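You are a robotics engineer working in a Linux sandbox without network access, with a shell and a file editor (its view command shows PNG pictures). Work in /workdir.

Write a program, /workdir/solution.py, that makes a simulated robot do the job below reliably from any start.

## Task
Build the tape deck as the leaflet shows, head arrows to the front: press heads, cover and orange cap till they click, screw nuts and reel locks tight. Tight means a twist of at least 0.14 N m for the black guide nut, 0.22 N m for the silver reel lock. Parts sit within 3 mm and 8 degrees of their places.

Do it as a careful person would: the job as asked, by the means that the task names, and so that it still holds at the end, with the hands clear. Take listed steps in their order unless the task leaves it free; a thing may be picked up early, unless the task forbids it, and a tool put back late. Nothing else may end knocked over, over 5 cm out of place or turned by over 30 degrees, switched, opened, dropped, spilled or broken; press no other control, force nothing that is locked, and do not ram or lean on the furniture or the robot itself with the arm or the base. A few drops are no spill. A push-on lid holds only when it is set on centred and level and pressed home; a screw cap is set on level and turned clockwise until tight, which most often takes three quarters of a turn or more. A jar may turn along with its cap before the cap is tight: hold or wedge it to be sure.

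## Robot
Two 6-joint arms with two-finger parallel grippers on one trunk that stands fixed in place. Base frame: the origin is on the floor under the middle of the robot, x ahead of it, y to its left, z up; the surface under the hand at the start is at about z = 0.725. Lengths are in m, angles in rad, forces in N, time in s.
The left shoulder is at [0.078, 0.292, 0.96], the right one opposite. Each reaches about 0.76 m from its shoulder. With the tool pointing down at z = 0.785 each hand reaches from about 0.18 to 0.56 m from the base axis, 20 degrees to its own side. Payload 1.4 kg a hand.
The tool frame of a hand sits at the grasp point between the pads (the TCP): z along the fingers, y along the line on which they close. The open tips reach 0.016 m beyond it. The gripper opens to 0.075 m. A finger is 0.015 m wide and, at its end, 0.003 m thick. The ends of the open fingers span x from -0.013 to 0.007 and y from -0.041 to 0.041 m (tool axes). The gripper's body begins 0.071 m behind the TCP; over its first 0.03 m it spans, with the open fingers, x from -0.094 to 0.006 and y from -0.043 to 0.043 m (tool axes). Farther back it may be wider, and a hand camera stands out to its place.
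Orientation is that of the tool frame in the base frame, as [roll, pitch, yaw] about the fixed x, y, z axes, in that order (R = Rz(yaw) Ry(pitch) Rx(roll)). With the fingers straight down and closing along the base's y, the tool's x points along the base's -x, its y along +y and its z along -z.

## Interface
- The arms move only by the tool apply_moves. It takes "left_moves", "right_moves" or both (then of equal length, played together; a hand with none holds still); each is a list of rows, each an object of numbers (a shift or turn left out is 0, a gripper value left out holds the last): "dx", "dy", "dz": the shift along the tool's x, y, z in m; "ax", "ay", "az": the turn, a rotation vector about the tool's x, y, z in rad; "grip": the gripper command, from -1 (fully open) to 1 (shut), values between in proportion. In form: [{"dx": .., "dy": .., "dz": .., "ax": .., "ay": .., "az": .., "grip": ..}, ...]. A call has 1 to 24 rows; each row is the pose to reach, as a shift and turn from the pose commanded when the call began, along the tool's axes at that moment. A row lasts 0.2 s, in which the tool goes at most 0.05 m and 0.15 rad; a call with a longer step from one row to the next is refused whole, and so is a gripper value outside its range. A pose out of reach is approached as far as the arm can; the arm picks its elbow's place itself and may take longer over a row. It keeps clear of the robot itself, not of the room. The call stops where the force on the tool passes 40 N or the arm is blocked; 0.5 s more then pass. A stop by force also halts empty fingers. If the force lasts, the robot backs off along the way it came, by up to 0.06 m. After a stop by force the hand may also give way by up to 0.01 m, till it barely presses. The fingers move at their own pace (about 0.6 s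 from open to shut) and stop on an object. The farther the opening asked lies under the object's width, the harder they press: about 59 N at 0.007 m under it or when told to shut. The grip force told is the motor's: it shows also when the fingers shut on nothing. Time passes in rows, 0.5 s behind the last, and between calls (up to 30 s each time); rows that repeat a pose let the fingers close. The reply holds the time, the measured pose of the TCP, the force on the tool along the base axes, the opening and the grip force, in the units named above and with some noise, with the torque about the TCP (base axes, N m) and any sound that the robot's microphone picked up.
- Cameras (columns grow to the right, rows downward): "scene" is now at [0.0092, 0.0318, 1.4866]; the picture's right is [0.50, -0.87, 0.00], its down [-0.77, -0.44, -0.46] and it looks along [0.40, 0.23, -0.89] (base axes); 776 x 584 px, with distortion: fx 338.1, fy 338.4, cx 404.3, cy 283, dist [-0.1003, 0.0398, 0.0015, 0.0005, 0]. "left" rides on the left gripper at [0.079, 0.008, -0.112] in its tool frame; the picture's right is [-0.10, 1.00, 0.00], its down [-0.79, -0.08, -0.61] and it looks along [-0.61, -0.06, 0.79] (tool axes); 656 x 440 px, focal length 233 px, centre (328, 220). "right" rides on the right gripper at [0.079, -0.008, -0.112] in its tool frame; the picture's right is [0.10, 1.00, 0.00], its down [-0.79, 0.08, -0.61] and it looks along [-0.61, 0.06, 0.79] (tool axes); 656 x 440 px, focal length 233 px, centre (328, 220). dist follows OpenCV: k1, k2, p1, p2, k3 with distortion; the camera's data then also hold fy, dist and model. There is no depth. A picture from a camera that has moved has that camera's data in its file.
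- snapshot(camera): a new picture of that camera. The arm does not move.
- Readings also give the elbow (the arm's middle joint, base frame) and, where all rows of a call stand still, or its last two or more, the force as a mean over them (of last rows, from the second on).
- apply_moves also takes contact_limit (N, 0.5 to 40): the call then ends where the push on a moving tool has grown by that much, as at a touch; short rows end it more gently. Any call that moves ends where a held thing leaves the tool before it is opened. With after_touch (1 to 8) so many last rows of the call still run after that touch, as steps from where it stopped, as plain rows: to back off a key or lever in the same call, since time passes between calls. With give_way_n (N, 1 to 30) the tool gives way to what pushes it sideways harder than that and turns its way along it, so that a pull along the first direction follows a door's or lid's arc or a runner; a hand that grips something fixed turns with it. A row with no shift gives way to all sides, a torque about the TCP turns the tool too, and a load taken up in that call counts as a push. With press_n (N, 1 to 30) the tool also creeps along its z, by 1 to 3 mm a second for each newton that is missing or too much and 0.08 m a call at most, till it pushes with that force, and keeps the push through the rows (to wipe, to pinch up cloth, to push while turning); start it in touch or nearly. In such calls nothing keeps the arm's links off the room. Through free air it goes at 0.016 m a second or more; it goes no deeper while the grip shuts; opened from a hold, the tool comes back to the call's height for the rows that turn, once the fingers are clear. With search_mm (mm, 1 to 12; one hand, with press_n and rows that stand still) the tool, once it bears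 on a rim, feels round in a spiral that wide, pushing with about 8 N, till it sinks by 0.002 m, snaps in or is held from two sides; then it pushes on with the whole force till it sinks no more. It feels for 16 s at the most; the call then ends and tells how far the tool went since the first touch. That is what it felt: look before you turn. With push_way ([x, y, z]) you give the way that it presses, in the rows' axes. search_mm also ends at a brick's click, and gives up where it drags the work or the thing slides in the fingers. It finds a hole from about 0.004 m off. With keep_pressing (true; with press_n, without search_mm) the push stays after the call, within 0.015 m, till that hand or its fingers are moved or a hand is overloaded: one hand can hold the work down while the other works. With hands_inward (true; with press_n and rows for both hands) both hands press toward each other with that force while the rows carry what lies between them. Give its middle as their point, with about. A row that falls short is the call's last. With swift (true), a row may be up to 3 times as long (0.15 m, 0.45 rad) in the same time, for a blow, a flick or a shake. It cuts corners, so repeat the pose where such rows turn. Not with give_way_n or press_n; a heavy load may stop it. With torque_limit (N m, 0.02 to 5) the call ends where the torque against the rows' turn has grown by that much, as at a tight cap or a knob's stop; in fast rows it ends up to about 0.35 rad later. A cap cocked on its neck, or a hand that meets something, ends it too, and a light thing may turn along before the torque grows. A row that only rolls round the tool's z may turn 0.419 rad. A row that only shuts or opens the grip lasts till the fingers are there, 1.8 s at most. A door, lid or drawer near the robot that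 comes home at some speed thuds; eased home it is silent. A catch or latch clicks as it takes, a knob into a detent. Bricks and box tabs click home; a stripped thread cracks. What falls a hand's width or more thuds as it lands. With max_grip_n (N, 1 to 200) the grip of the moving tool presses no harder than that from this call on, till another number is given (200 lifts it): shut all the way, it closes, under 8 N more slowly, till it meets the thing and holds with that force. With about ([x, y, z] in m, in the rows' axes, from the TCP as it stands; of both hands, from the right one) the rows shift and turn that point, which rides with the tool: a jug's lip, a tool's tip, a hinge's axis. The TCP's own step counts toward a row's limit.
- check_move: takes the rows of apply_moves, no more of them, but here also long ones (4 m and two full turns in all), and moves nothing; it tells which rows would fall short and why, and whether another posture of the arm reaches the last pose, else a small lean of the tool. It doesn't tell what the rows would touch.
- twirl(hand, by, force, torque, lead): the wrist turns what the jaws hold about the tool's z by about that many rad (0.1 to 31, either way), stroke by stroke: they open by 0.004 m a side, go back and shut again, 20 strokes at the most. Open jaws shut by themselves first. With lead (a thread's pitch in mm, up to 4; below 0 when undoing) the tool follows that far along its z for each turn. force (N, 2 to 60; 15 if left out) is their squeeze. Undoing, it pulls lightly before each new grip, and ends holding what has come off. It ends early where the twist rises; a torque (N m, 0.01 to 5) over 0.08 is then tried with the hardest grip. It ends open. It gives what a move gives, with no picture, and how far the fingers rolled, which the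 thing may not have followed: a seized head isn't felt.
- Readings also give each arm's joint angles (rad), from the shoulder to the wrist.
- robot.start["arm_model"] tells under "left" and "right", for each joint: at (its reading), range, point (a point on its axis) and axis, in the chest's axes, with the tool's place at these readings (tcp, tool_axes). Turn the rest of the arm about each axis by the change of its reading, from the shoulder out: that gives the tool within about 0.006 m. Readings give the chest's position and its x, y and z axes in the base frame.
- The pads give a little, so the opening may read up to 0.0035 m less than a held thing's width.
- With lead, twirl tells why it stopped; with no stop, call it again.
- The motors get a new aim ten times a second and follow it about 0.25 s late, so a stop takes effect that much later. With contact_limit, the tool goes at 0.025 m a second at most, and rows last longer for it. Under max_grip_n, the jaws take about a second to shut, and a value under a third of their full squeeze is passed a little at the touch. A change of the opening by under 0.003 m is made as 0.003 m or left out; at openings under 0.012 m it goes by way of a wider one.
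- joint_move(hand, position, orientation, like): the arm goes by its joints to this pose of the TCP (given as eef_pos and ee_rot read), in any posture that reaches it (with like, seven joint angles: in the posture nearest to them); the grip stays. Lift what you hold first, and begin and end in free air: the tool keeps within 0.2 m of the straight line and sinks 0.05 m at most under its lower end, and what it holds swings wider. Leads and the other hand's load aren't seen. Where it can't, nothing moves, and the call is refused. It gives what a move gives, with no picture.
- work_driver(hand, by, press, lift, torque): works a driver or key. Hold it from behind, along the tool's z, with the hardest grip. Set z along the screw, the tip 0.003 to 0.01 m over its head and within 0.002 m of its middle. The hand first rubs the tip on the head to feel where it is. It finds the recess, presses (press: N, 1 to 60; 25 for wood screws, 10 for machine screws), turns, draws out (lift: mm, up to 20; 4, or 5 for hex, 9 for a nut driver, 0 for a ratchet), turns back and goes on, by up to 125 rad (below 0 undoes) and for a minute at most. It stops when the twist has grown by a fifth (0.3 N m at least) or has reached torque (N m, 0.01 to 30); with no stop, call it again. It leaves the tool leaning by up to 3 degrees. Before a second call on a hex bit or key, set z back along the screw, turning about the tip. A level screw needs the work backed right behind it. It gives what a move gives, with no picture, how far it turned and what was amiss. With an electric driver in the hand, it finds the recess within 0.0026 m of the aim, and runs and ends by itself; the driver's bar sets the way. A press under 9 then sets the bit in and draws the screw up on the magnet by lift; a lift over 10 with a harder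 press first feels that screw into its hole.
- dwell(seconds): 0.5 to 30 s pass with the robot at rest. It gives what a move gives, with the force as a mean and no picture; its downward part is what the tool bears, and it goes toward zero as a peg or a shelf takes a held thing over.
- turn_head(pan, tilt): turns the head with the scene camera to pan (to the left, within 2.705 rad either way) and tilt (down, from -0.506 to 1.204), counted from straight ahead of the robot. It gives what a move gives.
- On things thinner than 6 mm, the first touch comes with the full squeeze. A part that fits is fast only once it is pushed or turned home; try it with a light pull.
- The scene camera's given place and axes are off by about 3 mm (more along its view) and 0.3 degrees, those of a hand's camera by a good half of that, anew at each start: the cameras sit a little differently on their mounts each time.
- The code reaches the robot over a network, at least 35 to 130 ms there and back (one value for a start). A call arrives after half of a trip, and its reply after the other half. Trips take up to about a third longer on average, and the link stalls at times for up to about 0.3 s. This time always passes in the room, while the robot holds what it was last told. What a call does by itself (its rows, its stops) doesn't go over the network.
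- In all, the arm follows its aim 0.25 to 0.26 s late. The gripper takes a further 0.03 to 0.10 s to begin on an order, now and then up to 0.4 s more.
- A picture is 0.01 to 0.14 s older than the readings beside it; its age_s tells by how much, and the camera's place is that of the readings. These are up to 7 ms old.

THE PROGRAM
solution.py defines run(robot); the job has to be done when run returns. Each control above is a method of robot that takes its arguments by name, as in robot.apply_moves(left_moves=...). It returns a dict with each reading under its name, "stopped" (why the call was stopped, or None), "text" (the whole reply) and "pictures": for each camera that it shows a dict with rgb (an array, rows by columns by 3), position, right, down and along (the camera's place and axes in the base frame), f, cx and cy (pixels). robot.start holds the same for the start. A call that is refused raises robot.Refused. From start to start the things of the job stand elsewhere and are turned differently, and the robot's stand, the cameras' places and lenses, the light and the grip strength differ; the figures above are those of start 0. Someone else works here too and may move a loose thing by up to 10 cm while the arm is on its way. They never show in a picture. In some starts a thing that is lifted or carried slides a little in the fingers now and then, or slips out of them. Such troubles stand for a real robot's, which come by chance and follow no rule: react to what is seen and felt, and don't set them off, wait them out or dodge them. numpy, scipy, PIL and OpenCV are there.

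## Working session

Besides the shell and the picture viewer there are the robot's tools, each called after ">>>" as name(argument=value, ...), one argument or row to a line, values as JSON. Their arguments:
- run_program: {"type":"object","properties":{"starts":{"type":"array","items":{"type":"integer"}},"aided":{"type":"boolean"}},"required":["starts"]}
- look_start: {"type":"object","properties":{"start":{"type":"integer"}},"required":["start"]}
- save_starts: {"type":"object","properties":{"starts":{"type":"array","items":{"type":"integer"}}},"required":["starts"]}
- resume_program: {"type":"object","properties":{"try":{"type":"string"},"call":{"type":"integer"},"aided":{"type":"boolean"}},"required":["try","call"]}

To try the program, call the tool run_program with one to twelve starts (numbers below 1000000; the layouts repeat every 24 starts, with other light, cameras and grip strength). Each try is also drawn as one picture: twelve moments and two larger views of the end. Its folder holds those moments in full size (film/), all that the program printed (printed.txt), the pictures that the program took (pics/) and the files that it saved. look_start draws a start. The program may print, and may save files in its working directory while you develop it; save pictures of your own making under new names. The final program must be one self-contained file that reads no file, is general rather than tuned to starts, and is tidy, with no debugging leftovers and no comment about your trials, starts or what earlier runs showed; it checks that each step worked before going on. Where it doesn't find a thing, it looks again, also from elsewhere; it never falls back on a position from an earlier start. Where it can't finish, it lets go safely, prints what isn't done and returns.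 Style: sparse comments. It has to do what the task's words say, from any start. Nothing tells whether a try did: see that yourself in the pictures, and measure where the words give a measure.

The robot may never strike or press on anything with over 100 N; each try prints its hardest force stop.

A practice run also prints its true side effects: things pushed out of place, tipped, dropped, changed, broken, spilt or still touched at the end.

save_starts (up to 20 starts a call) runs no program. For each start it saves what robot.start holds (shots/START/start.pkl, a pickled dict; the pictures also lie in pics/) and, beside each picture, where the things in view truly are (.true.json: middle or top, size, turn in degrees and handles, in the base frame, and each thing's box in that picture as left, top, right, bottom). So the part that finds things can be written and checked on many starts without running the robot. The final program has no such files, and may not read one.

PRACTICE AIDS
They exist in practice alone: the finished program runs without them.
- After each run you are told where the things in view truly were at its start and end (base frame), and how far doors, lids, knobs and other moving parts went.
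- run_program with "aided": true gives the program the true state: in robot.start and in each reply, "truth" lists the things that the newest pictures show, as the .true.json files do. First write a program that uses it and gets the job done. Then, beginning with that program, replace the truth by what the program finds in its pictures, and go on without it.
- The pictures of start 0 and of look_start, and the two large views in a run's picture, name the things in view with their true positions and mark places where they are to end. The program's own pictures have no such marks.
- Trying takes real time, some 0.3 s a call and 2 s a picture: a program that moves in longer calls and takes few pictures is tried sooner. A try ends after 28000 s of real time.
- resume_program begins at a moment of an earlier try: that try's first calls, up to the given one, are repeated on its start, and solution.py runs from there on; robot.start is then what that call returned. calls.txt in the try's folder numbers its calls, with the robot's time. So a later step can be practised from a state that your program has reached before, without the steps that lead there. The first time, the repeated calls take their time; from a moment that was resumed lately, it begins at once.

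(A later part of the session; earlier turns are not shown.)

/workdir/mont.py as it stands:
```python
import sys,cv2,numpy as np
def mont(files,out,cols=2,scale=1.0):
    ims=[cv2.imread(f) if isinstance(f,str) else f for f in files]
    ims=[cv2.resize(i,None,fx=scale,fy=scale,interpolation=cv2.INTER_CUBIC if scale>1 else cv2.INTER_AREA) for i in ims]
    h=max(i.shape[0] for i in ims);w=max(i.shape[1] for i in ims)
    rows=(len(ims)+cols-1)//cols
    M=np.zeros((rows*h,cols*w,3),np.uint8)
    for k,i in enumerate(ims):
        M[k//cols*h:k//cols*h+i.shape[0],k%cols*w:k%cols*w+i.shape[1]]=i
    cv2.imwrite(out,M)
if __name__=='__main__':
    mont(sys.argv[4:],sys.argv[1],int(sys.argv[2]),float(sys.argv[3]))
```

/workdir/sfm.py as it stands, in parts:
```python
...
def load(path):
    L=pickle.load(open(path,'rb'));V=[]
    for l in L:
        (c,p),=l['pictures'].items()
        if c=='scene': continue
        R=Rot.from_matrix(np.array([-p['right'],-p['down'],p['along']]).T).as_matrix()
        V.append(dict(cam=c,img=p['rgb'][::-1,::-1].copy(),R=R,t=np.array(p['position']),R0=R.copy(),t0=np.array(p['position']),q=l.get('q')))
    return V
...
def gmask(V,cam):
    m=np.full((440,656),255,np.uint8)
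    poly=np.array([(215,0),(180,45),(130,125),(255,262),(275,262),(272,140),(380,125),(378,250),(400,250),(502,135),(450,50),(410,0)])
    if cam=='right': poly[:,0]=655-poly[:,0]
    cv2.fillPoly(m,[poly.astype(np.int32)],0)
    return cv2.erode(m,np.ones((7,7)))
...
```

View /workdir/v/a.png

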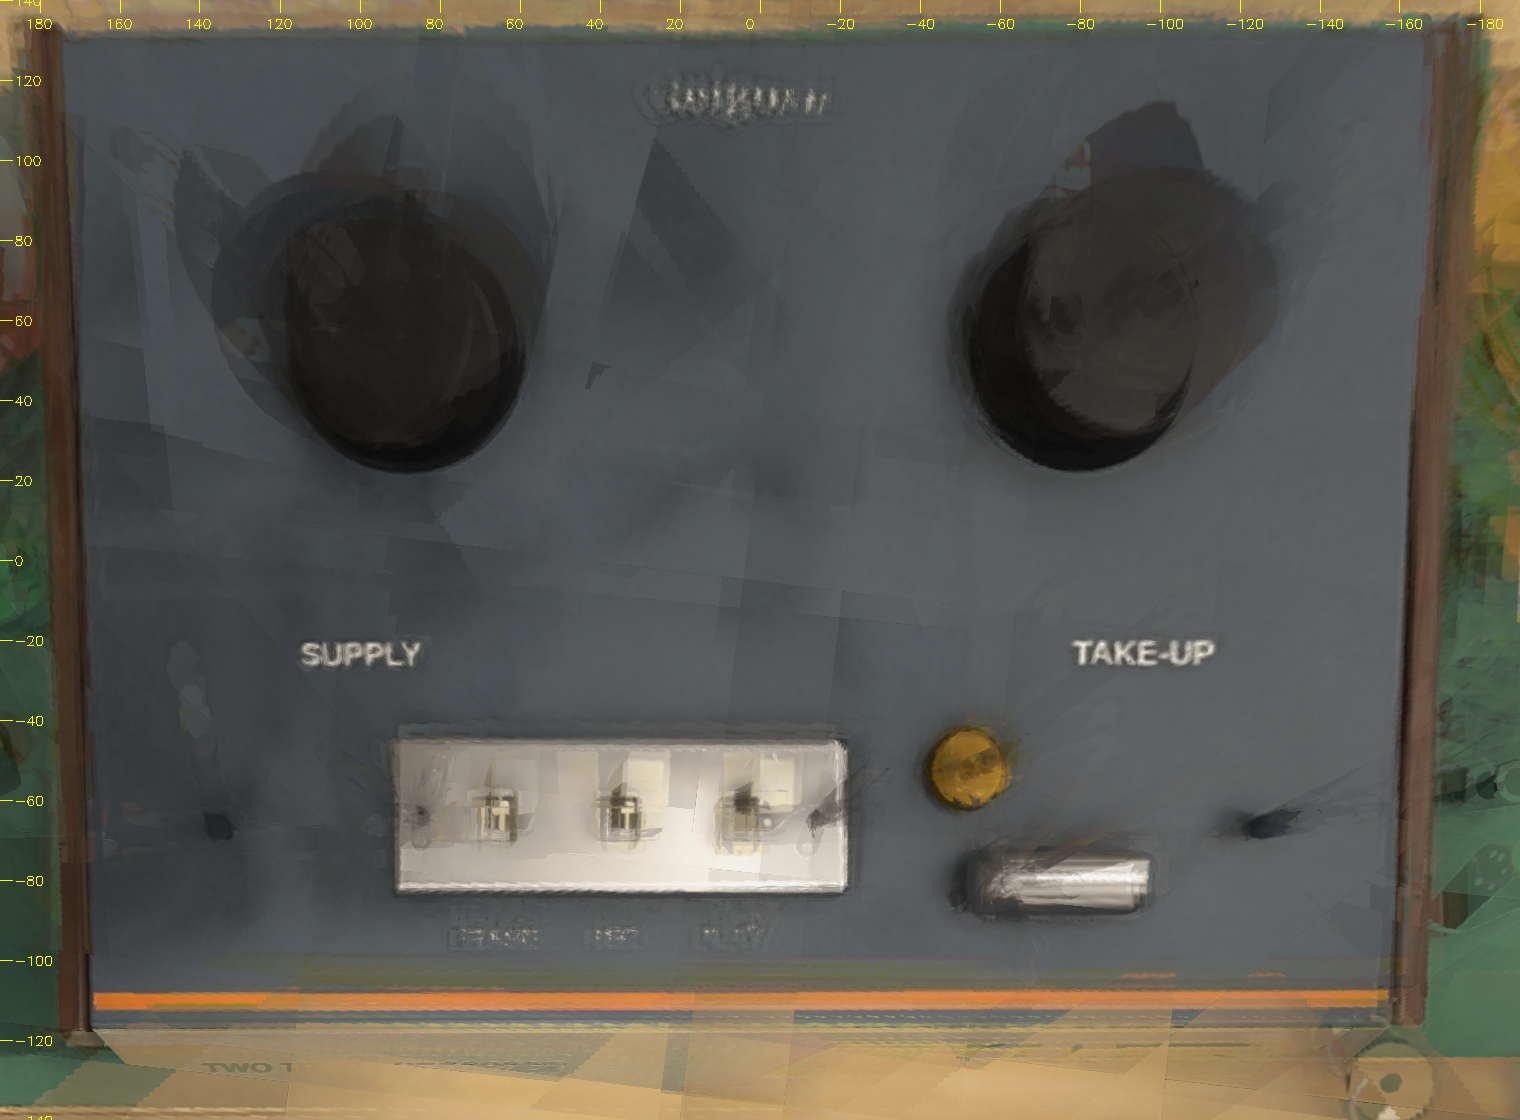

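```bash
cd /workdir; cat > solution.py <<'E'
import numpy as np, time, pickle
from scipy.spatial.transform import Rotation as Rot
D=np.diag([-1.,1,-1])
def ori(pitch,yaw=0): return Rot.from_euler('z',yaw,degrees=True).as_matrix()@Rot.from_euler('y',-pitch,degrees=True).as_matrix()@D
def run(robot):
    log=[];S=dict(robot.start)
    def pose(h): return np.array(S[h+'_eef_pos']),Rot.from_euler('xyz',S[h+'_ee_rot']).as_matrix()
    cmd={h:pose(h) for h in ('left','right')}
    def rows(h,L,**kw):
        p,R=cmd[h];out=[]
        for a,A in L:
            d=R.T@(a-p);w=Rot.from_matrix(R.T@A).as_rotvec()
            out.append(dict(zip(['dx','dy','dz','ax','ay','az'],map(float,np.r_[d,w]))))
        r=robot.apply_moves(**{h+'_moves':out},**kw);S.update(r);cmd[h]=L[-1]
        bad=[k for k in r if 'reach' in k]
        if bad or r['stopped']: print('!!',r['stopped'],[r[k] for k in bad]);cmd[h]=pose(h)
        return r
    def go(h,a,A,hold=1):
        a=np.array(a,float);p,R=cmd[h];w=Rot.from_matrix(R.T@A).as_rotvec()
        n=int(max(np.linalg.norm(a-p)/0.04,np.linalg.norm(w)/0.14))+1
        L=[(p+(a-p)*k/n,R@Rot.from_rotvec(w*k/n).as_matrix()) for k in range(1,n+1)]+[(a,A)]*hold
        while L: r=rows(h,L[:24]);L=L[24:]
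        return r
    def err(h):
        p,R=pose(h);return np.r_[(p-cmd[h][0])*1e3,np.degrees(Rot.from_matrix(R@cmd[h][1].T).as_rotvec())].round(1)
    def snap(h):
        r=robot.snapshot(camera=h);r['q']=S[h+'_joint angles'];r['pose']=pose(h);r['cmd']=cmd[h];r['f']=S[h+'_contact_force'];r['tq']=S[h+'_ft_torque'];log.append(r)
    h='left'
    cy=[t for t in robot.start['truth'] if 'deck' in t['name']][0]['centre'][1]
    go('right',[0.25,-0.15,0.95],ori(0))
    p0=np.array([0.44,cy,0.87]);go(h,p0,ori(0));print('arr',err(h))
    for ax in range(3):
        o=[]
        for k in [1,2,3,4,5,6,5,4,3,2,1,0,-1,-2,-1,0]:
            e=np.eye(3)[ax]*k*0.001;go(h,p0+e,ori(0),0);o.append(f"{k}:{(pose(h)[0][ax]-p0[ax])*1e3:.1f}")
        print(ax,' '.join(o),err(h))
    rng=np.random.default_rng(1)
    for k in range(6):
        go(h,p0+rng.normal(size=3)*[0.015,0.02,0.005],ori(0),0);go(h,p0,ori(0),0);e=err(h);S.update(robot.dwell(seconds=1.0));print(e,err(h),S[h+'_contact_force']);snap(h)
    P=[((0.44,0.1,0.87),0,0),((0.44,-0.1,0.87),0,0),((0.40,-0.1,0.92),0,-40),((0.40,0.0,0.93),0,0),((0.40,0.12,0.92),0,40),((0.48,0.12,0.87),0,70),((0.48,0.0,0.86),0,90),((0.48,-0.1,0.86),0,70),
       ((0.50,-0.1,0.87),10,0),((0.56,-0.085,0.87),20,0),((0.56,-0.085,0.87),20,-50),((0.56,0.085,0.87),20,-50),((0.56,0.085,0.87),20,0),((0.56,0.085,0.87),20,50),((0.50,0.0,0.95),20,0),((0.45,0.0,0.87),30,0),
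       ((0.48,0.0,0.86),0,-80),((0.46,0.15,0.87),0,-80),((0.45,0.24,0.86),0,-50),((0.33,0.2,0.86),0,-40),((0.30,0.1,0.86),0,0),((0.25,0.0,0.88),0,0),((0.33,-0.1,0.86),0,10),((0.33,-0.22,0.86),0,30),((0.42,-0.23,0.86),0,40),((0.42,-0.05,0.85),0,0),((0.44,-0.06,0.85),15,20),((0.44,0.06,0.85),15,-20)]
    for p,pi,ya in P:
        go(h,np.array(p)+[0,cy,0],ori(pi,ya));snap(h);print(len(log)-1,err(h),S[h+'_contact_force'],S[h+'_ft_torque'])
    go(h,[0.36,0.28,0.93],ori(0));go('right',[0.30,0.0,0.92],ori(30,70));snap('right')
    go(h,[0.3,0.45,0.95],ori(0));h='right'
    for p,pi,ya in [((0.40,0.05,0.87),0,60),((0.44,0.10,0.87),15,60),((0.44,0.14,0.87),25,45),((0.35,0.1,0.87),0,30),((0.3,0.1,0.87),0,10),((0.3,0.0,0.85),0,40),((0.40,0.0,0.82),0,90),((0.5,0.0,0.85),20,60),((0.33,0.18,0.87),20,20),((0.35,-0.08,0.88),10,70)]:
        go(h,p,ori(pi,ya));snap(h);print(len(log)-1,err(h),S[h+'_contact_force'],S[h+'_ft_torque'])
    log.append(robot.snapshot(camera='scene'))
    pickle.dump(log,open('log.pkl','wb'))
E
```

```text
(no output)
```

>>> run_program(
  starts=[7,12,0],
  aided=true,
)

```text
start 7: the program ran to its end; ended at 143 s after 155 calls; force stops 0; side effects: none; picture: runs/006_start7/film.png
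truly, at the start (base frame, m): bare tape deck middle [0.51, 0.27, 0.784], turned -90.0 degrees; brass spacer middle [0.322, 0.658, 0.73], turned 99.0 degrees; guide roller middle [0.356, 0.542, 0.733], turned -62.0 degrees; brass spacer middle [0.305, -0.128, 0.73], turned -46.0 degrees; guide roller middle [0.317, 0.062, 0.733], turned 118.0 degrees; capstan sleeve middle [0.453, 0.058, 0.748], turned -90.0 degrees; rubber pinch roller middle [0.464, 0.007, 0.744], turned -87.0 degrees; full silver reel middle [0.605, 0.538, 0.748], turned -90.0 degrees; empty gold reel middle [0.605, 0.002, 0.748], turned -90.0 degrees; black guide nut middle [0.398, 0.591, 0.743], turned -90.0 degrees; silver reel lock middle [0.456, 0.602, 0.744], turned 125.0 degrees; black guide nut middle [0.398, -0.051, 0.743], turned -90.0 degrees; silver reel lock middle [0.455, -0.052, 0.744], turned -90.0 degrees; black erase head middle [0.51, 0.537, 0.747], turned -78.0 degrees; red record head middle [0.513, 0.605, 0.747], turned 164.0 degrees; green playback head middle [0.51, 0.485, 0.747], turned -82.0 degrees
truly, at the end (base frame, m): bare tape deck middle [0.51, 0.27, 0.784], turned -90.0 degrees; brass spacer middle [0.322, 0.658, 0.73], turned 99.0 degrees; guide roller middle [0.356, 0.542, 0.733], turned -62.0 degrees; brass spacer middle [0.305, -0.128, 0.73], turned -46.0 degrees; guide roller middle [0.317, 0.062, 0.733], turned 118.0 degrees; capstan sleeve middle [0.453, 0.058, 0.748], turned -90.0 degrees; rubber pinch roller middle [0.464, 0.007, 0.744], turned -87.0 degrees; full silver reel middle [0.605, 0.538, 0.748], turned -90.0 degrees; empty gold reel middle [0.605, 0.002, 0.748], turned -90.0 degrees; black guide nut middle [0.398, 0.591, 0.743], turned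 -90.0 degrees; silver reel lock middle [0.456, 0.602, 0.744], turned 125.0 degrees; black guide nut middle [0.398, -0.051, 0.743], turned -90.0 degrees; silver reel lock middle [0.455, -0.052, 0.744], turned -90.0 degrees; black erase head middle [0.51, 0.537, 0.747], turned -78.0 degrees; red record head middle [0.513, 0.605, 0.747], turned 164.0 degrees; green playback head middle [0.51, 0.485, 0.747], turned -82.0 degrees
0.03, 0.01]
15 [-0.4 -1.   1.1 -0.1  0.1 -0. ] [2.4, -0.3, 0.9] [-0.07, 0.07, 0.03]
16 [-0.3 -0.5  1.2  0.3 -0.2 -0.1] [-7.7, 0.7, -1.2] [-0.02, -0.12, 0.04]
17 [-1.2 -0.8  3.3  0.4 -0.4  0.1] [-3.4, -1.1, -0.7] [0.0, 0.0, 0.02]
18 [-1.2  1.1 -2.9 -0.2  0.4 -0.1] [0.4, 1.5, -2.4] [-0.03, -0.03, -0.04]
19 [-0.7  0.8  1.3 -0.1 -0.4 -0.1] [-3.7, -0.7, 0.4] [-0.03, -0.05, -0.06]
20 [ 1.9  1.9 -1.6  0.3  0.2  0.4] [7.2, -0.4, 1.8] [0.01, 0.02, 0.05]
21 [ 0.9  2.5 -1.8 -0.3  0.5  0.2] [4.1, 1.0, -0.2] [-0.01, 0.01, 0.01]
22 [-0.9  0.2  0.5 -0.4 -0.   0.5] [-3.1, 1.2, 0.0] [-0.07, -0.02, 0.03]
23 [ 0.1 -1.7 -5.4 -0.2  0.6  0.1] [0.3, -0.1, -1.2] [-0.04, -0.06, 0.05]
24 [ 1.7 -0.4  0.9  0.2 -0.2 -0.4] [2.3, 0.0, 0.0] [-0.02, -0.01, -0.03]
25 [-0.8 -0.2 -1.2 -0.   0.3 -0.6] [3.3, 1.9, -0.4] [-0.03, 0.04, -0.03]
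26 [ 0.4  0.9 -2.1 -0.1  0.2 -0. ] [4.4, 2.1, 0.1] [-0.03, 0.06, -0.09]
27 [ 2.7  2.1 -2.  -0.3 -0.1  0.1] [4.1, 0.0, 0.5] [-0.03, 0.01, -0.02]
28 [ 0.9  1.  -1.3 -0.2 -0.3 -0.2] [-2.2, 2.1, -0.2] [-0.06, -0.04, -0.03]
29 [ 0.5  0.3  0.  -0.2 -0.   0.1] [-7.1, 5.4, -0.3] [0.04, -0.11, -0.03]
30 [-1.8 -1.6 -1.   0.  -0.4 -0.6] [-1.6, 1.4, -1.3] [-0.04, -0.04, -0.05]
31 [-0.8  0.3 -2.3  0.1  0.6  0.1] [2.9, -0.9, 0.3] [0.05, 0.04, 0.03]
32 [ 0.2  0.2 -1.5 -0.3  0.3 -0.1] [2.5, 0.5, 0.3] [-0.01, 0.07, -0.02]
33 [-2.6 -0.4 -2.6  0.5  0.2  0.2] [-0.1, -0.6, 0.1] [0.04, -0.05, 0.06]
!! None ['row 4 (row 4: joint 4 at its end (1 is at the shoulder); short by 0.01 m and 0.035 rad)']
35 [0. 0. 0. 0. 0. 0.] [-7.2, -6.6, -2.6] [0.7, -0.66, 0.0]
!! None ['row 1 (row 1: joint 4 at its end (1 is at the shoulder); short by 0.018 m and 0.035 rad)']
36 [0. 0. 0. 0. 0. 0.] [-8.2, -9.1, -3.5] [0.87, -0.85, 0.05]
37 [-40.9 -47.5 -38.8 -11.2  10.7  -0.3] [0.7, -0.7, -5.1] [-0.04, 0.02, -0.05]
!! None ["row 1 (row 1: the arm can't take that pose from this posture; short by 0.024 m and 0.122 rad)"]
38 [0. 0. 0. 0. 0. 0.] [-3.3, -4.2, -2.2] [0.03, 0.06, 0.01]
39 [ 3.2  2.8  7.2  0.5 -1.4  0. ] [7.8, 10.9, 1.6] [-0.08, 0.04, 0.02]
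40 [ 7.3 12.3 11.6  2.5 -2.7 -0.4] [2.9, 4.4, 0.1] [-0.03, 0.02, -0.05]
41 [ 6.7  9.6 16.8  2.6 -2.7 -0.2] [-3.6, -4.1, -0.6] [-0.02, -0.04, 0.0]
42 [ 4.7  8.2 20.7  1.9 -2.6  0.6] [-5.5, -3.4, -0.5] [-0.02, -0.07, 0.03]
!! None ["row 7 (row 7: the arm can't take that pose from this posture; short by 0.015 m and 0.035 rad)"]
43 [0. 0. 0. 0. 0. 0.] [-4.4, -8.6, -0.3] [0.05, 0.0, 0.06]
44 [-1.5 -1.5 -0.1 -1.5  0.2 -0.5] [4.1, 4.2, 0.5] [-0.06, -0.01, -0.01]

start 12: the program ran to its end; ended at 131 s after 155 calls; force stops 0; side effects: none; picture: runs/006_start12/film.png
truly, at the start (base frame, m): bare tape deck middle [0.51, 0.27, 0.784], turned -90.0 degrees; brass spacer middle [0.372, 0.52, 0.742], turned -153.0 degrees; guide roller middle [0.32, 0.623, 0.733], turned 146.0 degrees; brass spacer middle [0.327, -0.117, 0.73], turned 52.0 degrees; guide roller middle [0.3, 0.007, 0.733], turned -112.0 degrees; capstan sleeve middle [0.464, 0.044, 0.748], turned 38.0 degrees; rubber pinch roller middle [0.453, 0.007, 0.744], turned -90.0 degrees; full silver reel middle [0.605, 0.538, 0.748], turned -90.0 degrees; empty gold reel middle [0.605, 0.002, 0.748], turned -90.0 degrees; black guide nut middle [0.398, 0.591, 0.743], turned -90.0 degrees; silver reel lock middle [0.455, 0.592, 0.744], turned -90.0 degrees; black guide nut middle [0.398, -0.051, 0.743], turned -90.0 degrees; silver reel lock middle [0.455, -0.052, 0.744], turned -90.0 degrees; black erase head middle [0.51, 0.537, 0.747], turned -78.0 degrees; red record head middle [0.51, 0.589, 0.747], turned -105.0 degrees; green playback head middle [0.51, 0.485, 0.747], turned -82.0 degrees
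truly, at the end (base frame, m): bare tape deck middle [0.51, 0.27, 0.784], turned -90.0 degrees; brass spacer middle [0.372, 0.52, 0.742], turned -153.0 degrees; guide roller middle [0.32, 0.623, 0.733], turned 146.0 degrees; brass spacer middle [0.327, -0.117, 0.73], turned 52.0 degrees; guide roller middle [0.3, 0.007, 0.733], turned -112.0 degrees; capstan sleeve middle [0.464, 0.044, 0.748], turned 38.0 degrees; rubber pinch roller middle [0.453, 0.007, 0.744], turned -90.0 degrees; full silver reel middle [0.605, 0.538, 0.748], turned -90.0 degrees; empty gold reel middle [0.605, 0.002, 0.748], turned -90.0 degrees; black guide nut middle [0.398, 0.591, 0.743], turned -90.0 degrees; black guide nut middle [0.398, -0.051, 0.743], turned -90.0 degrees; silver reel lock middle [0.455, -0.052, 0.744], turned -90.0 degrees; black erase head middle [0.51, 0.537, 0.747], turned -78.0 degrees; green playback head middle [0.51, 0.485, 0.747], turned -82.0 degrees; head cover middle [0.511, 0.002, 0.751], turned -90.0 degrees; orange roller cap middle [0.453, 0.51, 0.743], turned -90.0 degrees
 [-0.5 -0.3  1.7 -0.  -0.6  0.2] [-3.7, 0.7, -0.9] [0.0, -0.02, 0.0]
17 [-1.5  1.3  2.7  0.4 -0.4  0.3] [4.0, 0.1, 0.4] [0.01, 0.04, 0.01]
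18 [-1.7  1.  -3.6 -0.1  0.6 -0.4] [3.9, 1.0, -0.3] [-0.03, 0.01, -0.05]
19 [ 0.2  1.8  0.9  0.2 -0.2 -0. ] [-3.6, 0.1, -0.7] [-0.04, -0.07, -0.06]
20 [ 1.1 -0.3 -2.1  0.2  0.1  0.6] [-1.8, 0.0, -2.9] [0.03, -0.04, -0.03]
21 [ 0.7  1.2 -2.  -0.1  0.   0.2] [3.2, 0.7, 0.3] [0.02, 0.07, 0.0]
22 [-0.4  1.5  0.7 -0.3 -0.1  0.3] [-3.2, 1.0, -1.7] [-0.06, -0.02, 0.08]
23 [ 0.9  1.1 -5.9  0.   0.4  0. ] [-0.8, 0.8, -1.3] [0.01, -0.01, 0.01]
24 [-0.2  0.4 -0.1  0.2 -0.4 -0.4] [-3.9, -1.5, -0.3] [0.05, -0.01, -0.02]
25 [ 0.8 -1.3 -2.1 -0.1  0.2 -0.3] [6.6, 2.3, -0.6] [-0.04, 0.05, -0.05]
26 [ 0.4  2.5 -1.8 -0.2  0.2 -0.1] [1.0, 1.6, -0.2] [0.02, 0.01, 0.0]
27 [ 0.6  0.  -0.3 -0.5 -0.1 -0.2] [1.2, 0.5, 0.8] [0.01, -0.05, -0.08]
28 [-1.3  2.1 -3.8 -0.2 -0.2  0.1] [-2.6, 1.9, -0.4] [-0.04, -0.04, -0.02]
29 [-0.9  0.7 -0.8 -0.4 -0.3 -0. ] [-2.6, 1.9, -0.7] [-0.05, -0.07, -0.08]
30 [-6.7  1.3  3.  -0.  -0.3 -0.7] [-5.3, 2.4, 0.4] [-0.04, -0.07, -0.02]
31 [-0.9  3.1 -3.9  0.1  0.3  0.2] [2.3, -0.6, -1.2] [0.02, -0.01, 0.02]
32 [ 0.6  3.5 -1.9  0.1  0.3 -0. ] [3.0, -0.7, 0.6] [-0.01, 0.05, -0.03]
33 [ 1.  -1.3 -1.6  0.2  0.   0.3] [-1.9, -1.1, -0.4] [0.0, -0.01, 0.02]
!! None ['row 4 (row 4: joint 4 at its end (1 is at the shoulder); short by 0.01 m and 0.035 rad)']
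35 [0. 0. 0. 0. 0. 0.] [-6.1, -6.3, 0.3] [0.09, -0.01, 0.07]
!! None ['row 1 (row 1: joint 4 at its end (1 is at the shoulder); short by 0.032 m and 0.087 rad)']
36 [0. 0. 0. 0. 0. 0.] [-1.1, -0.5, 1.7] [0.01, -0.06, 0.02]
!! None ["row 2 (row 2: the arm can't take that pose from this posture; short by 0.014 m and 0.052 rad)"]
37 [0. 0. 0. 0. 0. 0.] [-1.2, -3.0, 1.3] [0.01, -0.05, 0.0]
!! None ["row 1 (row 1: the arm can't take that pose from this posture; short by 0.008 m and 0.052 rad)"]
38 [0. 0. 0. 0. 0. 0.] [-1.1, -1.6, -1.4] [-0.03, 0.06, 0.04]
39 [ 4.5  3.1  2.8  1.6 -1.5 -0.4] [-2.5, -5.5, 0.1] [-0.01, -0.03, 0.08]
40 [ 1.9  4.7  1.3  1.1 -1.2 -0.6] [2.1, 2.8, 0.3] [0.03, -0.01, -0.07]
41 [ 2.5  5.7  6.4  1.7 -1.7 -0.2] [0.9, 4.3, 1.0] [-0.09, 0.03, -0.08]
42 [ 0.9 -0.1  7.3  1.1 -1.5 -0.2] [-11.1, -7.0, -2.8] [-0.01, -0.07, 0.0]
!! None ["row 7 (row 7: the arm can't take that pose from this posture; short by 0.011 m and 0.035 rad)"]
43 [0. 0. 0. 0. 0. 0.] [0.3, -2.4, 1.0] [-0.02, 0.02, 0.11]
44 [-6.3 -1.  -8.8 -0.7  0.5 -0.7] [0.1, 2.4, -2.4] [-0.02, -0.07, -0.05]

start 0: the program ran to its end; ended at 146 s after 155 calls; force stops 0; side effects: none; picture: runs/006_start0/film.png
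truly, at the start (base frame, m): bare tape deck middle [0.51, 0.27, 0.784], turned -90.0 degrees; brass spacer middle [0.293, 0.45, 0.73], turned -158.0 degrees; guide roller middle [0.316, 0.558, 0.733], turned -145.0 degrees; brass spacer middle [0.324, 0.001, 0.73], turned -128.0 degrees; guide roller middle [0.309, -0.069, 0.733], turned 176.0 degrees; capstan sleeve middle [0.453, 0.058, 0.748], turned -90.0 degrees; rubber pinch roller middle [0.453, 0.007, 0.744], turned -90.0 degrees; full silver reel middle [0.605, 0.538, 0.748], turned -90.0 degrees; empty gold reel middle [0.605, 0.002, 0.748], turned -90.0 degrees; black guide nut middle [0.386, 0.584, 0.743], turned 160.0 degrees; silver reel lock middle [0.455, 0.592, 0.744], turned -90.0 degrees; black guide nut middle [0.398, -0.051, 0.743], turned -90.0 degrees; silver reel lock middle [0.455, -0.052, 0.744], turned -90.0 degrees; black erase head middle [0.51, 0.537, 0.747], turned -78.0 degrees; red record head middle [0.51, 0.589, 0.747], turned -105.0 degrees; green playback head middle [0.51, 0.485, 0.747], turned -82.0 degrees
truly, at the end (base frame, m): bare tape deck middle [0.51, 0.27, 0.784], turned -90.0 degrees; brass spacer middle [0.293, 0.45, 0.73], turned -158.0 degrees; guide roller middle [0.316, 0.558, 0.733], turned -145.0 degrees; brass spacer middle [0.324, 0.001, 0.73], turned -128.0 degrees; guide roller middle [0.309, -0.069, 0.733], turned 176.0 degrees; capstan sleeve middle [0.453, 0.058, 0.748], turned -90.0 degrees; rubber pinch roller middle [0.453, 0.007, 0.744], turned -90.0 degrees; full silver reel middle [0.605, 0.538, 0.748], turned -90.0 degrees; empty gold reel middle [0.605, 0.002, 0.748], turned -90.0 degrees; black guide nut middle [0.386, 0.584, 0.743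], turned 160.0 degrees; black guide nut middle [0.398, -0.051, 0.743], turned -90.0 degrees; silver reel lock middle [0.455, -0.052, 0.744], turned -90.0 degrees; black erase head middle [0.51, 0.537, 0.747], turned -78.0 degrees; red record head middle [0.51, 0.589, 0.747], turned -105.0 degrees; green playback head middle [0.51, 0.485, 0.747], turned -82.0 degrees; head cover middle [0.511, 0.002, 0.751], turned -90.0 degrees
0.04]
16 [-0.2 -0.8  2.   0.  -0.5  0.2] [-4.9, 0.2, -1.5] [0.01, 0.0, 0.07]
17 [-1.1  2.1  3.2  0.4 -0.2  0.3] [-5.9, -1.5, -1.2] [0.04, 0.0, 0.03]
18 [-1.6  1.5 -3.6 -0.   0.6 -0.1] [4.2, 1.2, -0.6] [-0.01, 0.01, -0.02]
19 [-0.1  1.9  1.  -0.  -0.3  0.1] [-13.4, -0.7, -1.6] [-0.08, -0.06, -0.04]
20 [ 2.   1.3 -3.2  0.1 -0.1  0.5] [3.2, -0.3, 0.3] [0.03, -0.02, 0.0]
21 [ 1.2 -0.2 -2.5 -0.2  0.6 -0. ] [3.6, 0.1, 0.9] [-0.06, 0.04, -0.05]
22 [-0.4  0.5  1.3 -0.3 -0.4  0.4] [4.7, -0.1, 0.1] [-0.03, 0.06, -0.02]
23 [ 1.8  0.5 -1.7  0.1  0.3  0.3] [1.7, -0.2, -1.6] [0.04, -0.05, 0.05]
24 [ 0.9 -1.5  1.6  0.2 -0.1 -0.4] [-11.1, -4.3, -1.4] [0.07, -0.05, -0.05]
25 [ 1.   1.3 -1.8 -0.1  0.4 -0.3] [2.6, 1.0, 0.5] [-0.05, 0.02, -0.01]
26 [-0.7 -0.8 -1.1 -0.4  0.4 -0. ] [1.7, 1.3, 1.0] [0.02, 0.06, -0.04]
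27 [ 0.7  0.4 -1.7 -0.8 -0.1  0. ] [1.8, -1.0, 0.7] [-0.03, -0.02, -0.04]
28 [-0.8  0.8  1.1 -0.3 -0.2  0. ] [-3.5, 1.8, 0.0] [-0.02, -0.02, -0.04]
29 [ 0.3 -0.1  0.9 -0.3  0.1 -0.1] [-6.8, 5.0, -0.7] [-0.05, 0.01, -0.07]
30 [-0.5 -0.9  2.8 -0.1 -0.2 -0.1] [-4.0, 2.4, -0.8] [-0.03, 0.0, -0.04]
31 [-1.1 -0.5 -1.5  0.2  0.2 -0.1] [7.0, -1.9, -0.4] [0.06, 0.0, -0.01]
32 [ 0.9  1.1 -2.  -0.4  0.6  0. ] [3.8, 0.1, 0.5] [0.0, 0.06, -0.07]
33 [-1.3 -0.8 -1.9  0.1  0.3 -0.1] [2.6, 1.0, 0.3] [0.05, 0.02, -0.01]
!! None ['row 4 (row 4: joint 4 at its end (1 is at the shoulder); short by 0.011 m and 0.052 rad)']
35 [0. 0. 0. 0. 0. 0.] [-0.6, 0.3, -1.5] [0.08, -0.02, 0.01]
!! None ['row 1 (row 1: joint 4 at its end (1 is at the shoulder); short by 0.025 m and 0.07 rad)']
36 [0. 0. 0. 0. 0. 0.] [-3.7, -3.3, 1.1] [0.01, -0.03, -0.01]
!! None ["row 2 (row 2: the arm can't take that pose from this posture; short by 0.014 m and 0.052 rad)"]
37 [0. 0. 0. 0. 0. 0.] [0.3, -0.9, 0.6] [0.01, 0.0, 0.06]
!! None ["row 1 (row 1: the arm can't take that pose from this posture; short by 0.013 m and 0.105 rad)"]
38 [0. 0. 0. 0. 0. 0.] [0.8, 0.2, 0.6] [0.0, 0.01, 0.04]
39 [ 1.1 -0.6 -5.1 -0.5  0.1  0.1] [2.8, 4.5, -0.1] [0.01, -0.01, 0.01]
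40 [-2.8  1.5 -4.4 -0.5  0.3 -0.3] [2.5, 3.5, -0.4] [-0.02, 0.01, -0.05]
41 [-2.1  2.1 -0.6 -0.1  0.  -0. ] [8.3, 8.6, -0.3] [-0.06, 0.06, -0.09]
42 [-2.4 -0.6 -2.2 -0.5  0.1  0.2] [-12.9, -7.8, -1.7] [-0.04, -0.12, 0.03]
!! None ["row 7 (row 7: the arm can't take that pose from this posture; short by 0.012 m and 0.035 rad)"]
43 [0. 0. 0. 0. 0. 0.] [-2.2, -5.0, 0.3] [0.08, 0.02, 0.08]
44 [-1.  -0.1  0.6 -0.4 -0.2 -0.2] [2.4, 2.4, -0.3] [-0.05, -0.01, -0.05]
```

```bash
ls /workdir/runs
```

```text
002_start1
004_start0
005_start7
006_start0
006_start12
006_start7
```

```bash
cd /workdir; head -10 runs/006_start7/printed.txt;  head -10 runs/006_start0/printed.txt; python3 - <<'E'
import cv2,pickle
from mont import mont
L=pickle.load(open('runs/006_start7/log.pkl','rb'))
im=lambda i:list(L[i]['pictures'].values())[0]['rgb'][::-1,::-1,::-1].copy()
mont([im(i) for i in [0,15,34,42]],'v/b.png',2,1.0)
E
```

```text
arr [-0.7  3.   0.1 -0.1 -0.6  0.1]
0 1:-0.3 2:1.1 3:2.1 4:3.5 5:4.4 6:4.8 5:5.1 4:5.0 3:3.5 2:2.0 1:0.8 0:-0.1 -1:-0.6 -2:-1.8 -1:-2.5 0:-2.1 [-2.1  0.7 -1.9 -0.1  0.4  0.1]
1 1:0.7 2:2.1 3:2.7 4:2.9 5:4.2 6:4.7 5:4.4 4:4.0 3:3.1 2:2.6 1:2.3 0:0.3 -1:-0.6 -2:-1.6 -1:-1.1 0:-0.7 [-0.3 -0.7 -0.6 -0.1  0.1  0.1]
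2 1:-0.2 2:-0.3 3:0.3 4:0.5 5:1.4 6:1.8 5:1.8 4:1.4 3:1.7 2:1.5 1:1.4 0:1.4 -1:0.9 -2:0.4 -1:0.4 0:0.5 [ 0.5 -0.7  0.5 -0.1 -0.1  0.1]
[-0.1 -0.2 -2.3 -0.1  0.4  0.1] [-0.5 -0.2 -2.4 -0.1  0.5  0.1] [2.6, 1.2, 0.2]
[ 1.1  0.5  0.9 -0.1 -0.4  0.1] [ 1.4  0.3  1.1 -0.2 -0.5  0.1] [-4.0, 0.6, -1.3]
[ 1.2  1.9  1.2 -0.1 -0.4  0.1] [ 1.4  1.7  1.4 -0.1 -0.5  0.1] [-3.9, 0.7, 0.4]
[ 0.1  1.1 -1.9 -0.1  0.5  0. ] [-0.2  1.1 -2.  -0.1  0.6  0. ] [3.0, 0.4, -0.1]
[-0.1 -0.6  2.  -0.2 -0.4  0.1] [ 0.3 -0.6  2.1 -0.2 -0.5  0.1] [-3.1, 0.7, -1.3]
[-1.3 -0.2 -2.2 -0.1  0.6  0. ] [-1.6 -0.2 -2.3 -0.1  0.7  0. ] [2.9, 0.4, 0.3]
arr [-4.1 -0.7 -0.5  0.6 -0.1 -0. ]
0 1:-0.9 2:1.0 3:1.8 4:3.3 5:4.3 6:4.9 5:5.1 4:4.5 3:3.0 2:1.3 1:1.2 0:-0.5 -1:-0.6 -2:-1.6 -1:-2.1 0:-0.5 [-0.5 -0.1 -0.6  0.2  0.2 -0. ]
1 1:0.5 2:1.9 3:2.7 4:3.6 5:5.0 6:6.3 5:5.2 4:5.1 3:4.3 2:3.4 1:2.7 0:2.6 -1:0.8 -2:0.9 -1:1.0 0:1.1 [-0.2  1.1 -0.6  0.2 -0.  -0. ]
2 1:-0.6 2:-0.5 3:0.2 4:0.7 5:2.0 6:2.1 5:2.1 4:2.1 3:2.2 2:1.8 1:1.5 0:1.6 -1:0.5 -2:-0.5 -1:-0.6 0:-0.5 [ 0.3  1.  -0.5  0.1 -0.  -0. ]
[ 1.5  1.2 -0.7  0.2  0.1 -0. ] [ 1.2  1.3 -0.8  0.1  0.2 -0. ] [2.1, 0.1, 0.3]
[-0.3  2.3  1.1  0.1 -0.3  0.1] [ 0.1  2.   1.1  0.1 -0.4  0. ] [-4.2, 0.6, -0.4]
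[ 0.4  3.7  1.4  0.1 -0.3  0.1] [ 0.6  3.5  1.4  0.1 -0.4 -0. ] [-3.1, 0.6, 0.6]
[ 0.4  2.2 -1.9  0.1  0.3 -0. ] [ 0.2  2.2 -1.9  0.2  0.4  0. ] [3.1, 0.2, -0.1]
[-0.6  0.8  0.2  0.1 -0.4 -0. ] [-0.3  0.8  0.2  0.1 -0.4 -0. ] [-3.8, 0.7, 0.2]
[-0.4  1.1 -3.8  0.2  0.5 -0.1] [-0.6  1.6 -3.7  0.2  0.6 -0.1] [2.7, -0.2, 0.2]
```

View /workdir/v/b.png

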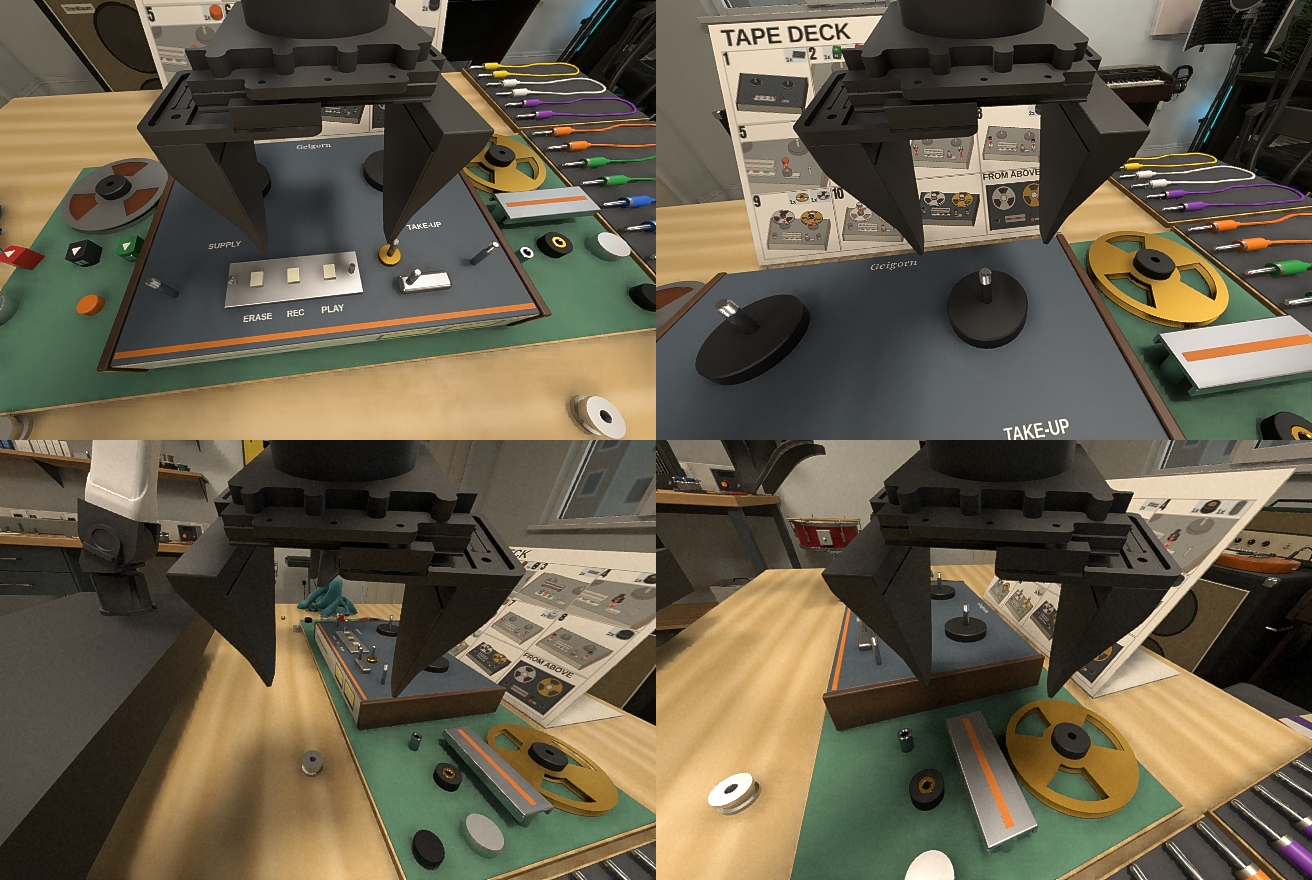

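```bash
cd /workdir; cat > dm.py <<'E'
# offline: fit deck dimensions
import numpy as np,cv2,pickle
from scipy.spatial.transform import Rotation as Rot
from scipy.ndimage import gaussian_filter1d
from sfm import gmask,skew,load
F=232.9;C=np.array([327.5,219.5])
P0=dict(back=120,s0=-115,s1=-110,tx=84,ty=50,tr=30,th=8,px0=-87,px1=26,py0=-85,py1=-49,ph=3,dx=56,dy=-55,dr=11,dh=4,ch=2,
 w0x=-96,w0y=-28,w1x=99,w1y=-28,w2x=-62,w2y=-97,w3x=-31,w3y=-97,w4x=0,w4y=-97,w5x=0,w5y=108,
 gx=132,gy=-68,gr=3,gh=32,sr=4,sh=38,cr=3,chh=28,rx=62,ry=-83,rr=3,rh=28,k0=-81,k1=19,ky=-67,kr=2.5,kh=12,e0=-62,e1=-31,e2=0,ey=-67,ea=4,eb=5,eh=10,ax0=57,ax1=102,ay0=-90,ay1=-76,ah=6)
WORDS=[(18,7),(21,7),(15,6.5),(11,6.5),(13,6.5),(21,9)]
RB=np.array([1,0,-1.]);LUM=np.array([.3,.5,.2]);ANY=np.array([0,0,0.])
def line(a,b,n,out,w,sig=1,ok=True):
    a=np.array(a,float);b=np.array(b,float);s=(np.arange(n)+.5)/n
    return a+s[:,None]*(b-a),np.tile((b-a)/np.linalg.norm(b-a),(n,1)),np.tile(out,(n,1)).astype(float),np.tile(w,(n,1)),np.full(n,sig),np.full(n,ok)
def rim(x,y,r,z0,z1,n,eye,w,sig=1,top=False):
    a=(np.arange(n)+.5)*2*np.pi/n;o=np.c_[np.cos(a),np.sin(a),0*a];P=np.array([x,y,0])+r*o
    near=((eye-P)*o).sum(1)>0
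    P[:,2]=np.where(near,z0,z1)
    return P,np.c_[-o[:,1],o[:,0],0*a],o,np.tile(w,(n,1)),np.full(n,sig),(~near if top else np.ones(n,bool))
def post(x,y,r,z0,z1,eye):
    d=eye[:2]-[x,y];D=np.linalg.norm(d);a=np.arctan2(d[1],d[0]);b=np.arccos(min(1,r/D));S=[]
    ok=D>0.25*(eye[2]-z1)
    for s in (1,-1):
        o=np.array([np.cos(a+s*b),np.sin(a+s*b),0]);p=np.array([x,y,0])+r*o
        S.append(line(p+[0,0,z0+2],p+[0,0,z1-2],8,o,ANY,1.5,ok))
    o=np.array([-d[0],-d[1],0])/D;p=np.array([x,y,z1])+(r-0.4)*o;t=np.array([-o[1],o[0],0])
    S.append(line(p-.4*t,p+.4*t,3,o+[0,0,.5],ANY,1))
    return S
def box(x0,x1,y0,y1,z0,z1,eye,w,n,sig=1,top=False):
    S=[]
    for a,b,o in [((x0,y0),(x1,y0),(0,-1,0)),((x0,y1),(x1,y1),(0,1,0)),((x0,y0),(x0,y1),(-1,0,0)),((x1,y0),(x1,y1),(1,0,0))]:
        near=(eye[:2]-a)@o[:2]>0;z=z1 if (top or not near) else z0
        a=np.array(a);b=np.array(b);u=(b-a)/np.linalg.norm(b-a)*1.2
        S.append(line((*(a+u),z),(*(b-u),z),n[abs(o[0])],o,w,sig))
    return S
def sites(m,eye):
    S=[line((-160,m['s0'],0),(160,m['s0'],0),40,(0,-1,0),RB),line((-160,m['s1'],0),(160,m['s1'],0),40,(0,1,0),RB),line((-160,m['back'],0),(160,m['back'],0),30,(0,1,0),ANY,1.5)]
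    for s in (1,-1):
        z=0 if eye[0]*s<165 else m['ch']
        S.append(line((165*s,-105,z),(165*s,115,z),30,(-s,0,0),RB,1.5))
        S.append(rim(s*m['tx'],m['ty'],m['tr'],0,m['th'],36,eye,-LUM))
        S+=post(s*m['gx'],m['gy'],m['gr'],0,m['gh'],eye)+post(s*m['tx'],m['ty'],m['sr'],m['th'],m['sh'],eye)
    S+=box(m['px0'],m['px1'],m['py0'],m['py1'],m['ph'],m['ph'],eye,LUM,(20,8),1.5)
    S.append(rim(m['dx'],m['dy'],m['dr'],0,m['dh'],20,eye,RB))
    S+=post(m['dx'],m['dy'],m['cr'],m['dh'],m['chh'],eye)+post(m['rx'],m['ry'],m['rr'],m['ah'],m['rh'],eye)
    for k in ('k0','k1'): S+=post(m[k],m['ky'],m['kr'],m['ph'],m['kh'],eye)
    for k in ('e0','e1','e2'): S+=box(m[k]-m['ea'],m[k]+m['ea'],m['ey']-m['eb'],m['ey']+m['eb'],m['ph'],m['eh'],eye,ANY,(3,3),1,True)
    return [np.concatenate(x) for x in zip(*S)]
def proj(v,P):
    Y=(P-v['t'])@v['R'];return Y[...,:2]/np.maximum(Y[...,2:],5)*F+C,Y
def samp(im,uv):
    uv=uv.astype(np.float32);return cv2.remap(im,uv[...,0],uv[...,1],cv2.INTER_CUBIC,borderMode=cv2.BORDER_REPLICATE)
def free(v,uv):
    uv=uv.astype(np.float32).reshape(-1,1,2);return cv2.remap(v['mask'],uv[...,0],uv[...,1],cv2.INTER_NEAREST)[:,0]>0
def measure(v,m,L):
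    P,T,O,W,sig,ok=sites(m,v['t'])
    p,Y=proj(v,P);t=proj(v,P+T*.1)[0]-p;t/=np.linalg.norm(t,axis=1)[:,None]+1e-12;n=t[:,::-1]*[1,-1]
    n*=np.sign(((proj(v,P+O*.1)[0]-p)*n).sum(1))[:,None]
    ok=ok&free(v,p)&(Y[:,2]>20)&(p.min(1)>3)&(p[:,0]<652)&(p[:,1]<436)
    s=np.arange(-L-2,L+2.1,.5)
    pr=sum(samp(v['f'],p[:,None]+s[:,None]*n[:,None]+k*t[:,None]) for k in (-.8,0,.8))/3
    g=gaussian_filter1d(pr,1.4,axis=1,order=1)*2
    e=np.where((W==0).all(1)[:,None],np.linalg.norm(g,axis=2)/1.7,-(g*W[:,None]).sum(2))
    k=(e*np.exp(-.5*(s/L)**2))[:,3:-3].argmax(1)+3;r=np.arange(len(k))
    a,b,c=e[r,k-1],e[r,k],e[r,k+1];d=np.clip(.5*(a-c)/np.minimum(a-2*b+c,-1e-6),-1,1)
    ok&=(b>2)&(abs(s[k])<L)
    q=p+n*(s[k]+d*.5)[:,None]
    Q=[q];N=[n];G=[sig*np.hypot(1,6/np.maximum(b,1))];K=[ok]
    for i,(a,b) in enumerate(WORDS):
        c=np.array([m[f'w{i}x'],m[f'w{i}y'],0]);gx,gy=np.meshgrid(np.arange(-a,a+.1,.5),np.arange(-b,b+.1,.5));Pw=c+np.stack([gx,gy,0*gx],-1)
        uv,Y=proj(v,Pw);im=samp(v['f'],uv)@LUM;bg=np.percentile(im,30,axis=0).mean();w=np.maximum(im-bg*1.15,0)
        good=free(v,uv).all() and Y[...,2].min()>20 and w.max()>15
        cc=(Pw*w[...,None]).sum((0,1))/(w.sum()+1e-9)
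        Q.append(np.tile(proj(v,cc)[0],(2,1)));N.append(np.eye(2));G.append([.4,.4]);K.append([good,good])
    return [np.concatenate(x) for x in (Q,N,G,K)]
def pts(m,eye):
    return np.vstack([sites(m,eye)[0],np.repeat([[m[f'w{i}x'],m[f'w{i}y'],0] for i in range(6)],2,0)])
def lin(v,m,M):
    Q,N,G,K=M;P=pts(m,v['t']);p,Y=proj(v,P);z=np.maximum(Y[:,2],5)
    A=np.c_[N*F/z[:,None],-(N*Y[:,:2]).sum(1)*F/z**2]@v['R'].T
    return ((p-Q)*N).sum(1),np.c_[-A,np.cross(A,P-v['t'])],A,P
def upd(v,d): v['t']=v['t']+d[:3];v['R']=Rot.from_rotvec(d[3:]).as_matrix()@v['R']
def fit(v,m,Ls=(10,6,4,3,2,2)):
    for L in Ls:
        M=measure(v,m,L)
        for it in range(4):
            r,J,_,_=lin(v,m,M);w=M[3]/M[2]**2/(1+(r/(L*.25))**2)
            upd(v,-np.linalg.solve((J.T*w)@J+np.diag([.02]*3+[300]*3),(J.T*w)@r))
    v['inl']=(M[3]&(abs(r)<.7)).sum();v['vis']=M[3].sum()
def coarse(v,m):
    f=cv2.GaussianBlur(v['f'],(0,0),1.5);s=f.sum(2)+20
    blue=np.clip((f[...,2]-f[...,0])/s*25+.6,0,1)*np.clip(1.5-(f[...,1]-f[...,2])/s*30,0,1)*np.clip((s-110)/40,0,1);org=np.clip(((f[...,0]-f[...,1])/s-.12)*10,0,1);dark=np.clip((190-s)/60,0,1)
    for x in (blue,org,dark): x[v['mask']==0]=.4
    gx,gy=np.meshgrid(np.arange(-155,156,20),np.arange(-100,116,15));T=np.c_[gx.ravel(),gy.ravel(),0*gx.ravel()]
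    T=T[(np.hypot(abs(T[:,0])-m['tx'],T[:,1]-m['ty'])>45)&((T[:,1]>-40)|(abs(T[:,0])>140))]
    O=np.array([(x,126,0) for x in range(-160,161,20)]+[(s*171,y,0) for s in (1,-1) for y in range(-110,120,15)])
    I=np.array([(x,115,0) for x in range(-160,161,20)]+[(s*160,y,0) for s in (1,-1) for y in range(-100,120,15)])
    S=np.array([(x,-112.5,0) for x in range(-160,161,10)]);a=np.arange(12)*np.pi/6
    K=np.array([(s*m['tx']+24*np.cos(x),m['ty']+24*np.sin(x),6) for s in (1,-1) for x in a])
    g=np.radians(np.arange(-8,8.1,1));w=np.stack(np.meshgrid(g,g,g),-1).reshape(-1,3);Q=Rot.from_rotvec(w).as_matrix()
    piv=v['t']+v['R'][:,2]*30
    sc=0
    for P,im,k in [(T,blue,.3),(I,blue,1),(O,blue,-1),(S,org,1.5),(K,dark,1)]:
        Y=(P-v['t'])@(Q@v['R']);uv=(Y[...,:2]/np.maximum(Y[...,2:],5)*F+C).astype(np.float32)
        sc=sc+k*cv2.remap(im,uv[...,0],uv[...,1],cv2.INTER_LINEAR,borderValue=.4).sum(1)
    v['R']=Q[sc.argmax()]@v['R']
def draw(v,m,z=2):
    im=cv2.resize(v['img'],None,fx=z,fy=z,interpolation=cv2.INTER_CUBIC)[...,::-1].copy();M=measure(v,m,2);p=proj(v,pts(m,v['t']))[0];r=lin(v,m,M)[0]
    for a,k,e in zip(p,M[3],r):
        if abs(a).max()<2000: cv2.circle(im,tuple(((a*z+(z-1)/2)*16).astype(int)),14,(0,255,0) if k and abs(e)<.7 else (0,0,255),-1,cv2.LINE_AA,4)
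    return im
def refine(V,m,names,L=2.5,its=3):
    for it in range(its):
        H=np.eye(len(names))*.05;g=np.zeros(len(names))
        for v in V:
            M=measure(v,m,L);r,J,A,P=lin(v,m,M);w=M[3]/M[2]**2/(1+(r/(L*.25))**2)
            Jm=np.array([np.clip(((pts({**m,k:m[k]+.01},v['t'])-P)*100),-3,3).__mul__(A).sum(1) for k in names]).T
            Hp=np.linalg.inv((J.T*w)@J+np.diag([.001]*3+[10]*3));B=(Jm.T*w)@J
            H+=(Jm.T*w)@Jm-B@Hp@B.T;g+=(Jm.T*w)@r-B@Hp@((J.T*w)@r)
        for k,d in zip(names,-np.linalg.solve(H,g)): m[k]+=d
        for v in V: fit(v,m,(L+1,L))
DECK=np.array([[0,1,0],[-1,0,0],[0,0,1.]])
def views(path,c=(510,270,792)):
    V=load(path)
    for v in V:
        v['f']=v['img'].astype(np.float32);v['mask']=gmask(0,v['cam']);v['t']=DECK.T@(v['t']*1e3-c);v['R']=DECK.T@v['R']
    return V
if __name__=='__main__':
    m=dict(P0);V=views('runs/006_start7/log.pkl')[:34]
    for v in V: coarse(v,m);fit(v,m)
    print([(v['inl'],v['vis']) for v in V].__repr__().replace('np.int64',''))
    pickle.dump(V,open('V7.pkl','wb'))
    cv2.imwrite('v/a.png',np.vstack([draw(V[0],m)[250:],draw(V[32],m)[300:]]))
E
time python3 dm.py
```

```text
[((197), (272)), ((192), (283)), ((196), (276)), ((175), (272)), ((206), (277)), ((193), (268)), ((214), (345)), ((223), (362)), ((174), (302)), ((208), (323)), ((177), (309)), ((87), (163)), ((146), (273)), ((119), (161)), ((131), (286)), ((85), (121)), ((64), (121)), ((184), (305)), ((88), (130)), ((61), (106)), ((174), (278)), ((179), (355)), ((182), (271)), ((133), (209)), ((49), (57)), ((34), (66)), ((21), (30)), ((8), (15)), ((99), (151)), ((57), (68)), ((98), (135)), ((173), (276)), ((155), (311)), ((168), (250))]
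real	0m6.510s
user	0m5.996s
sys	0m0.742s
```

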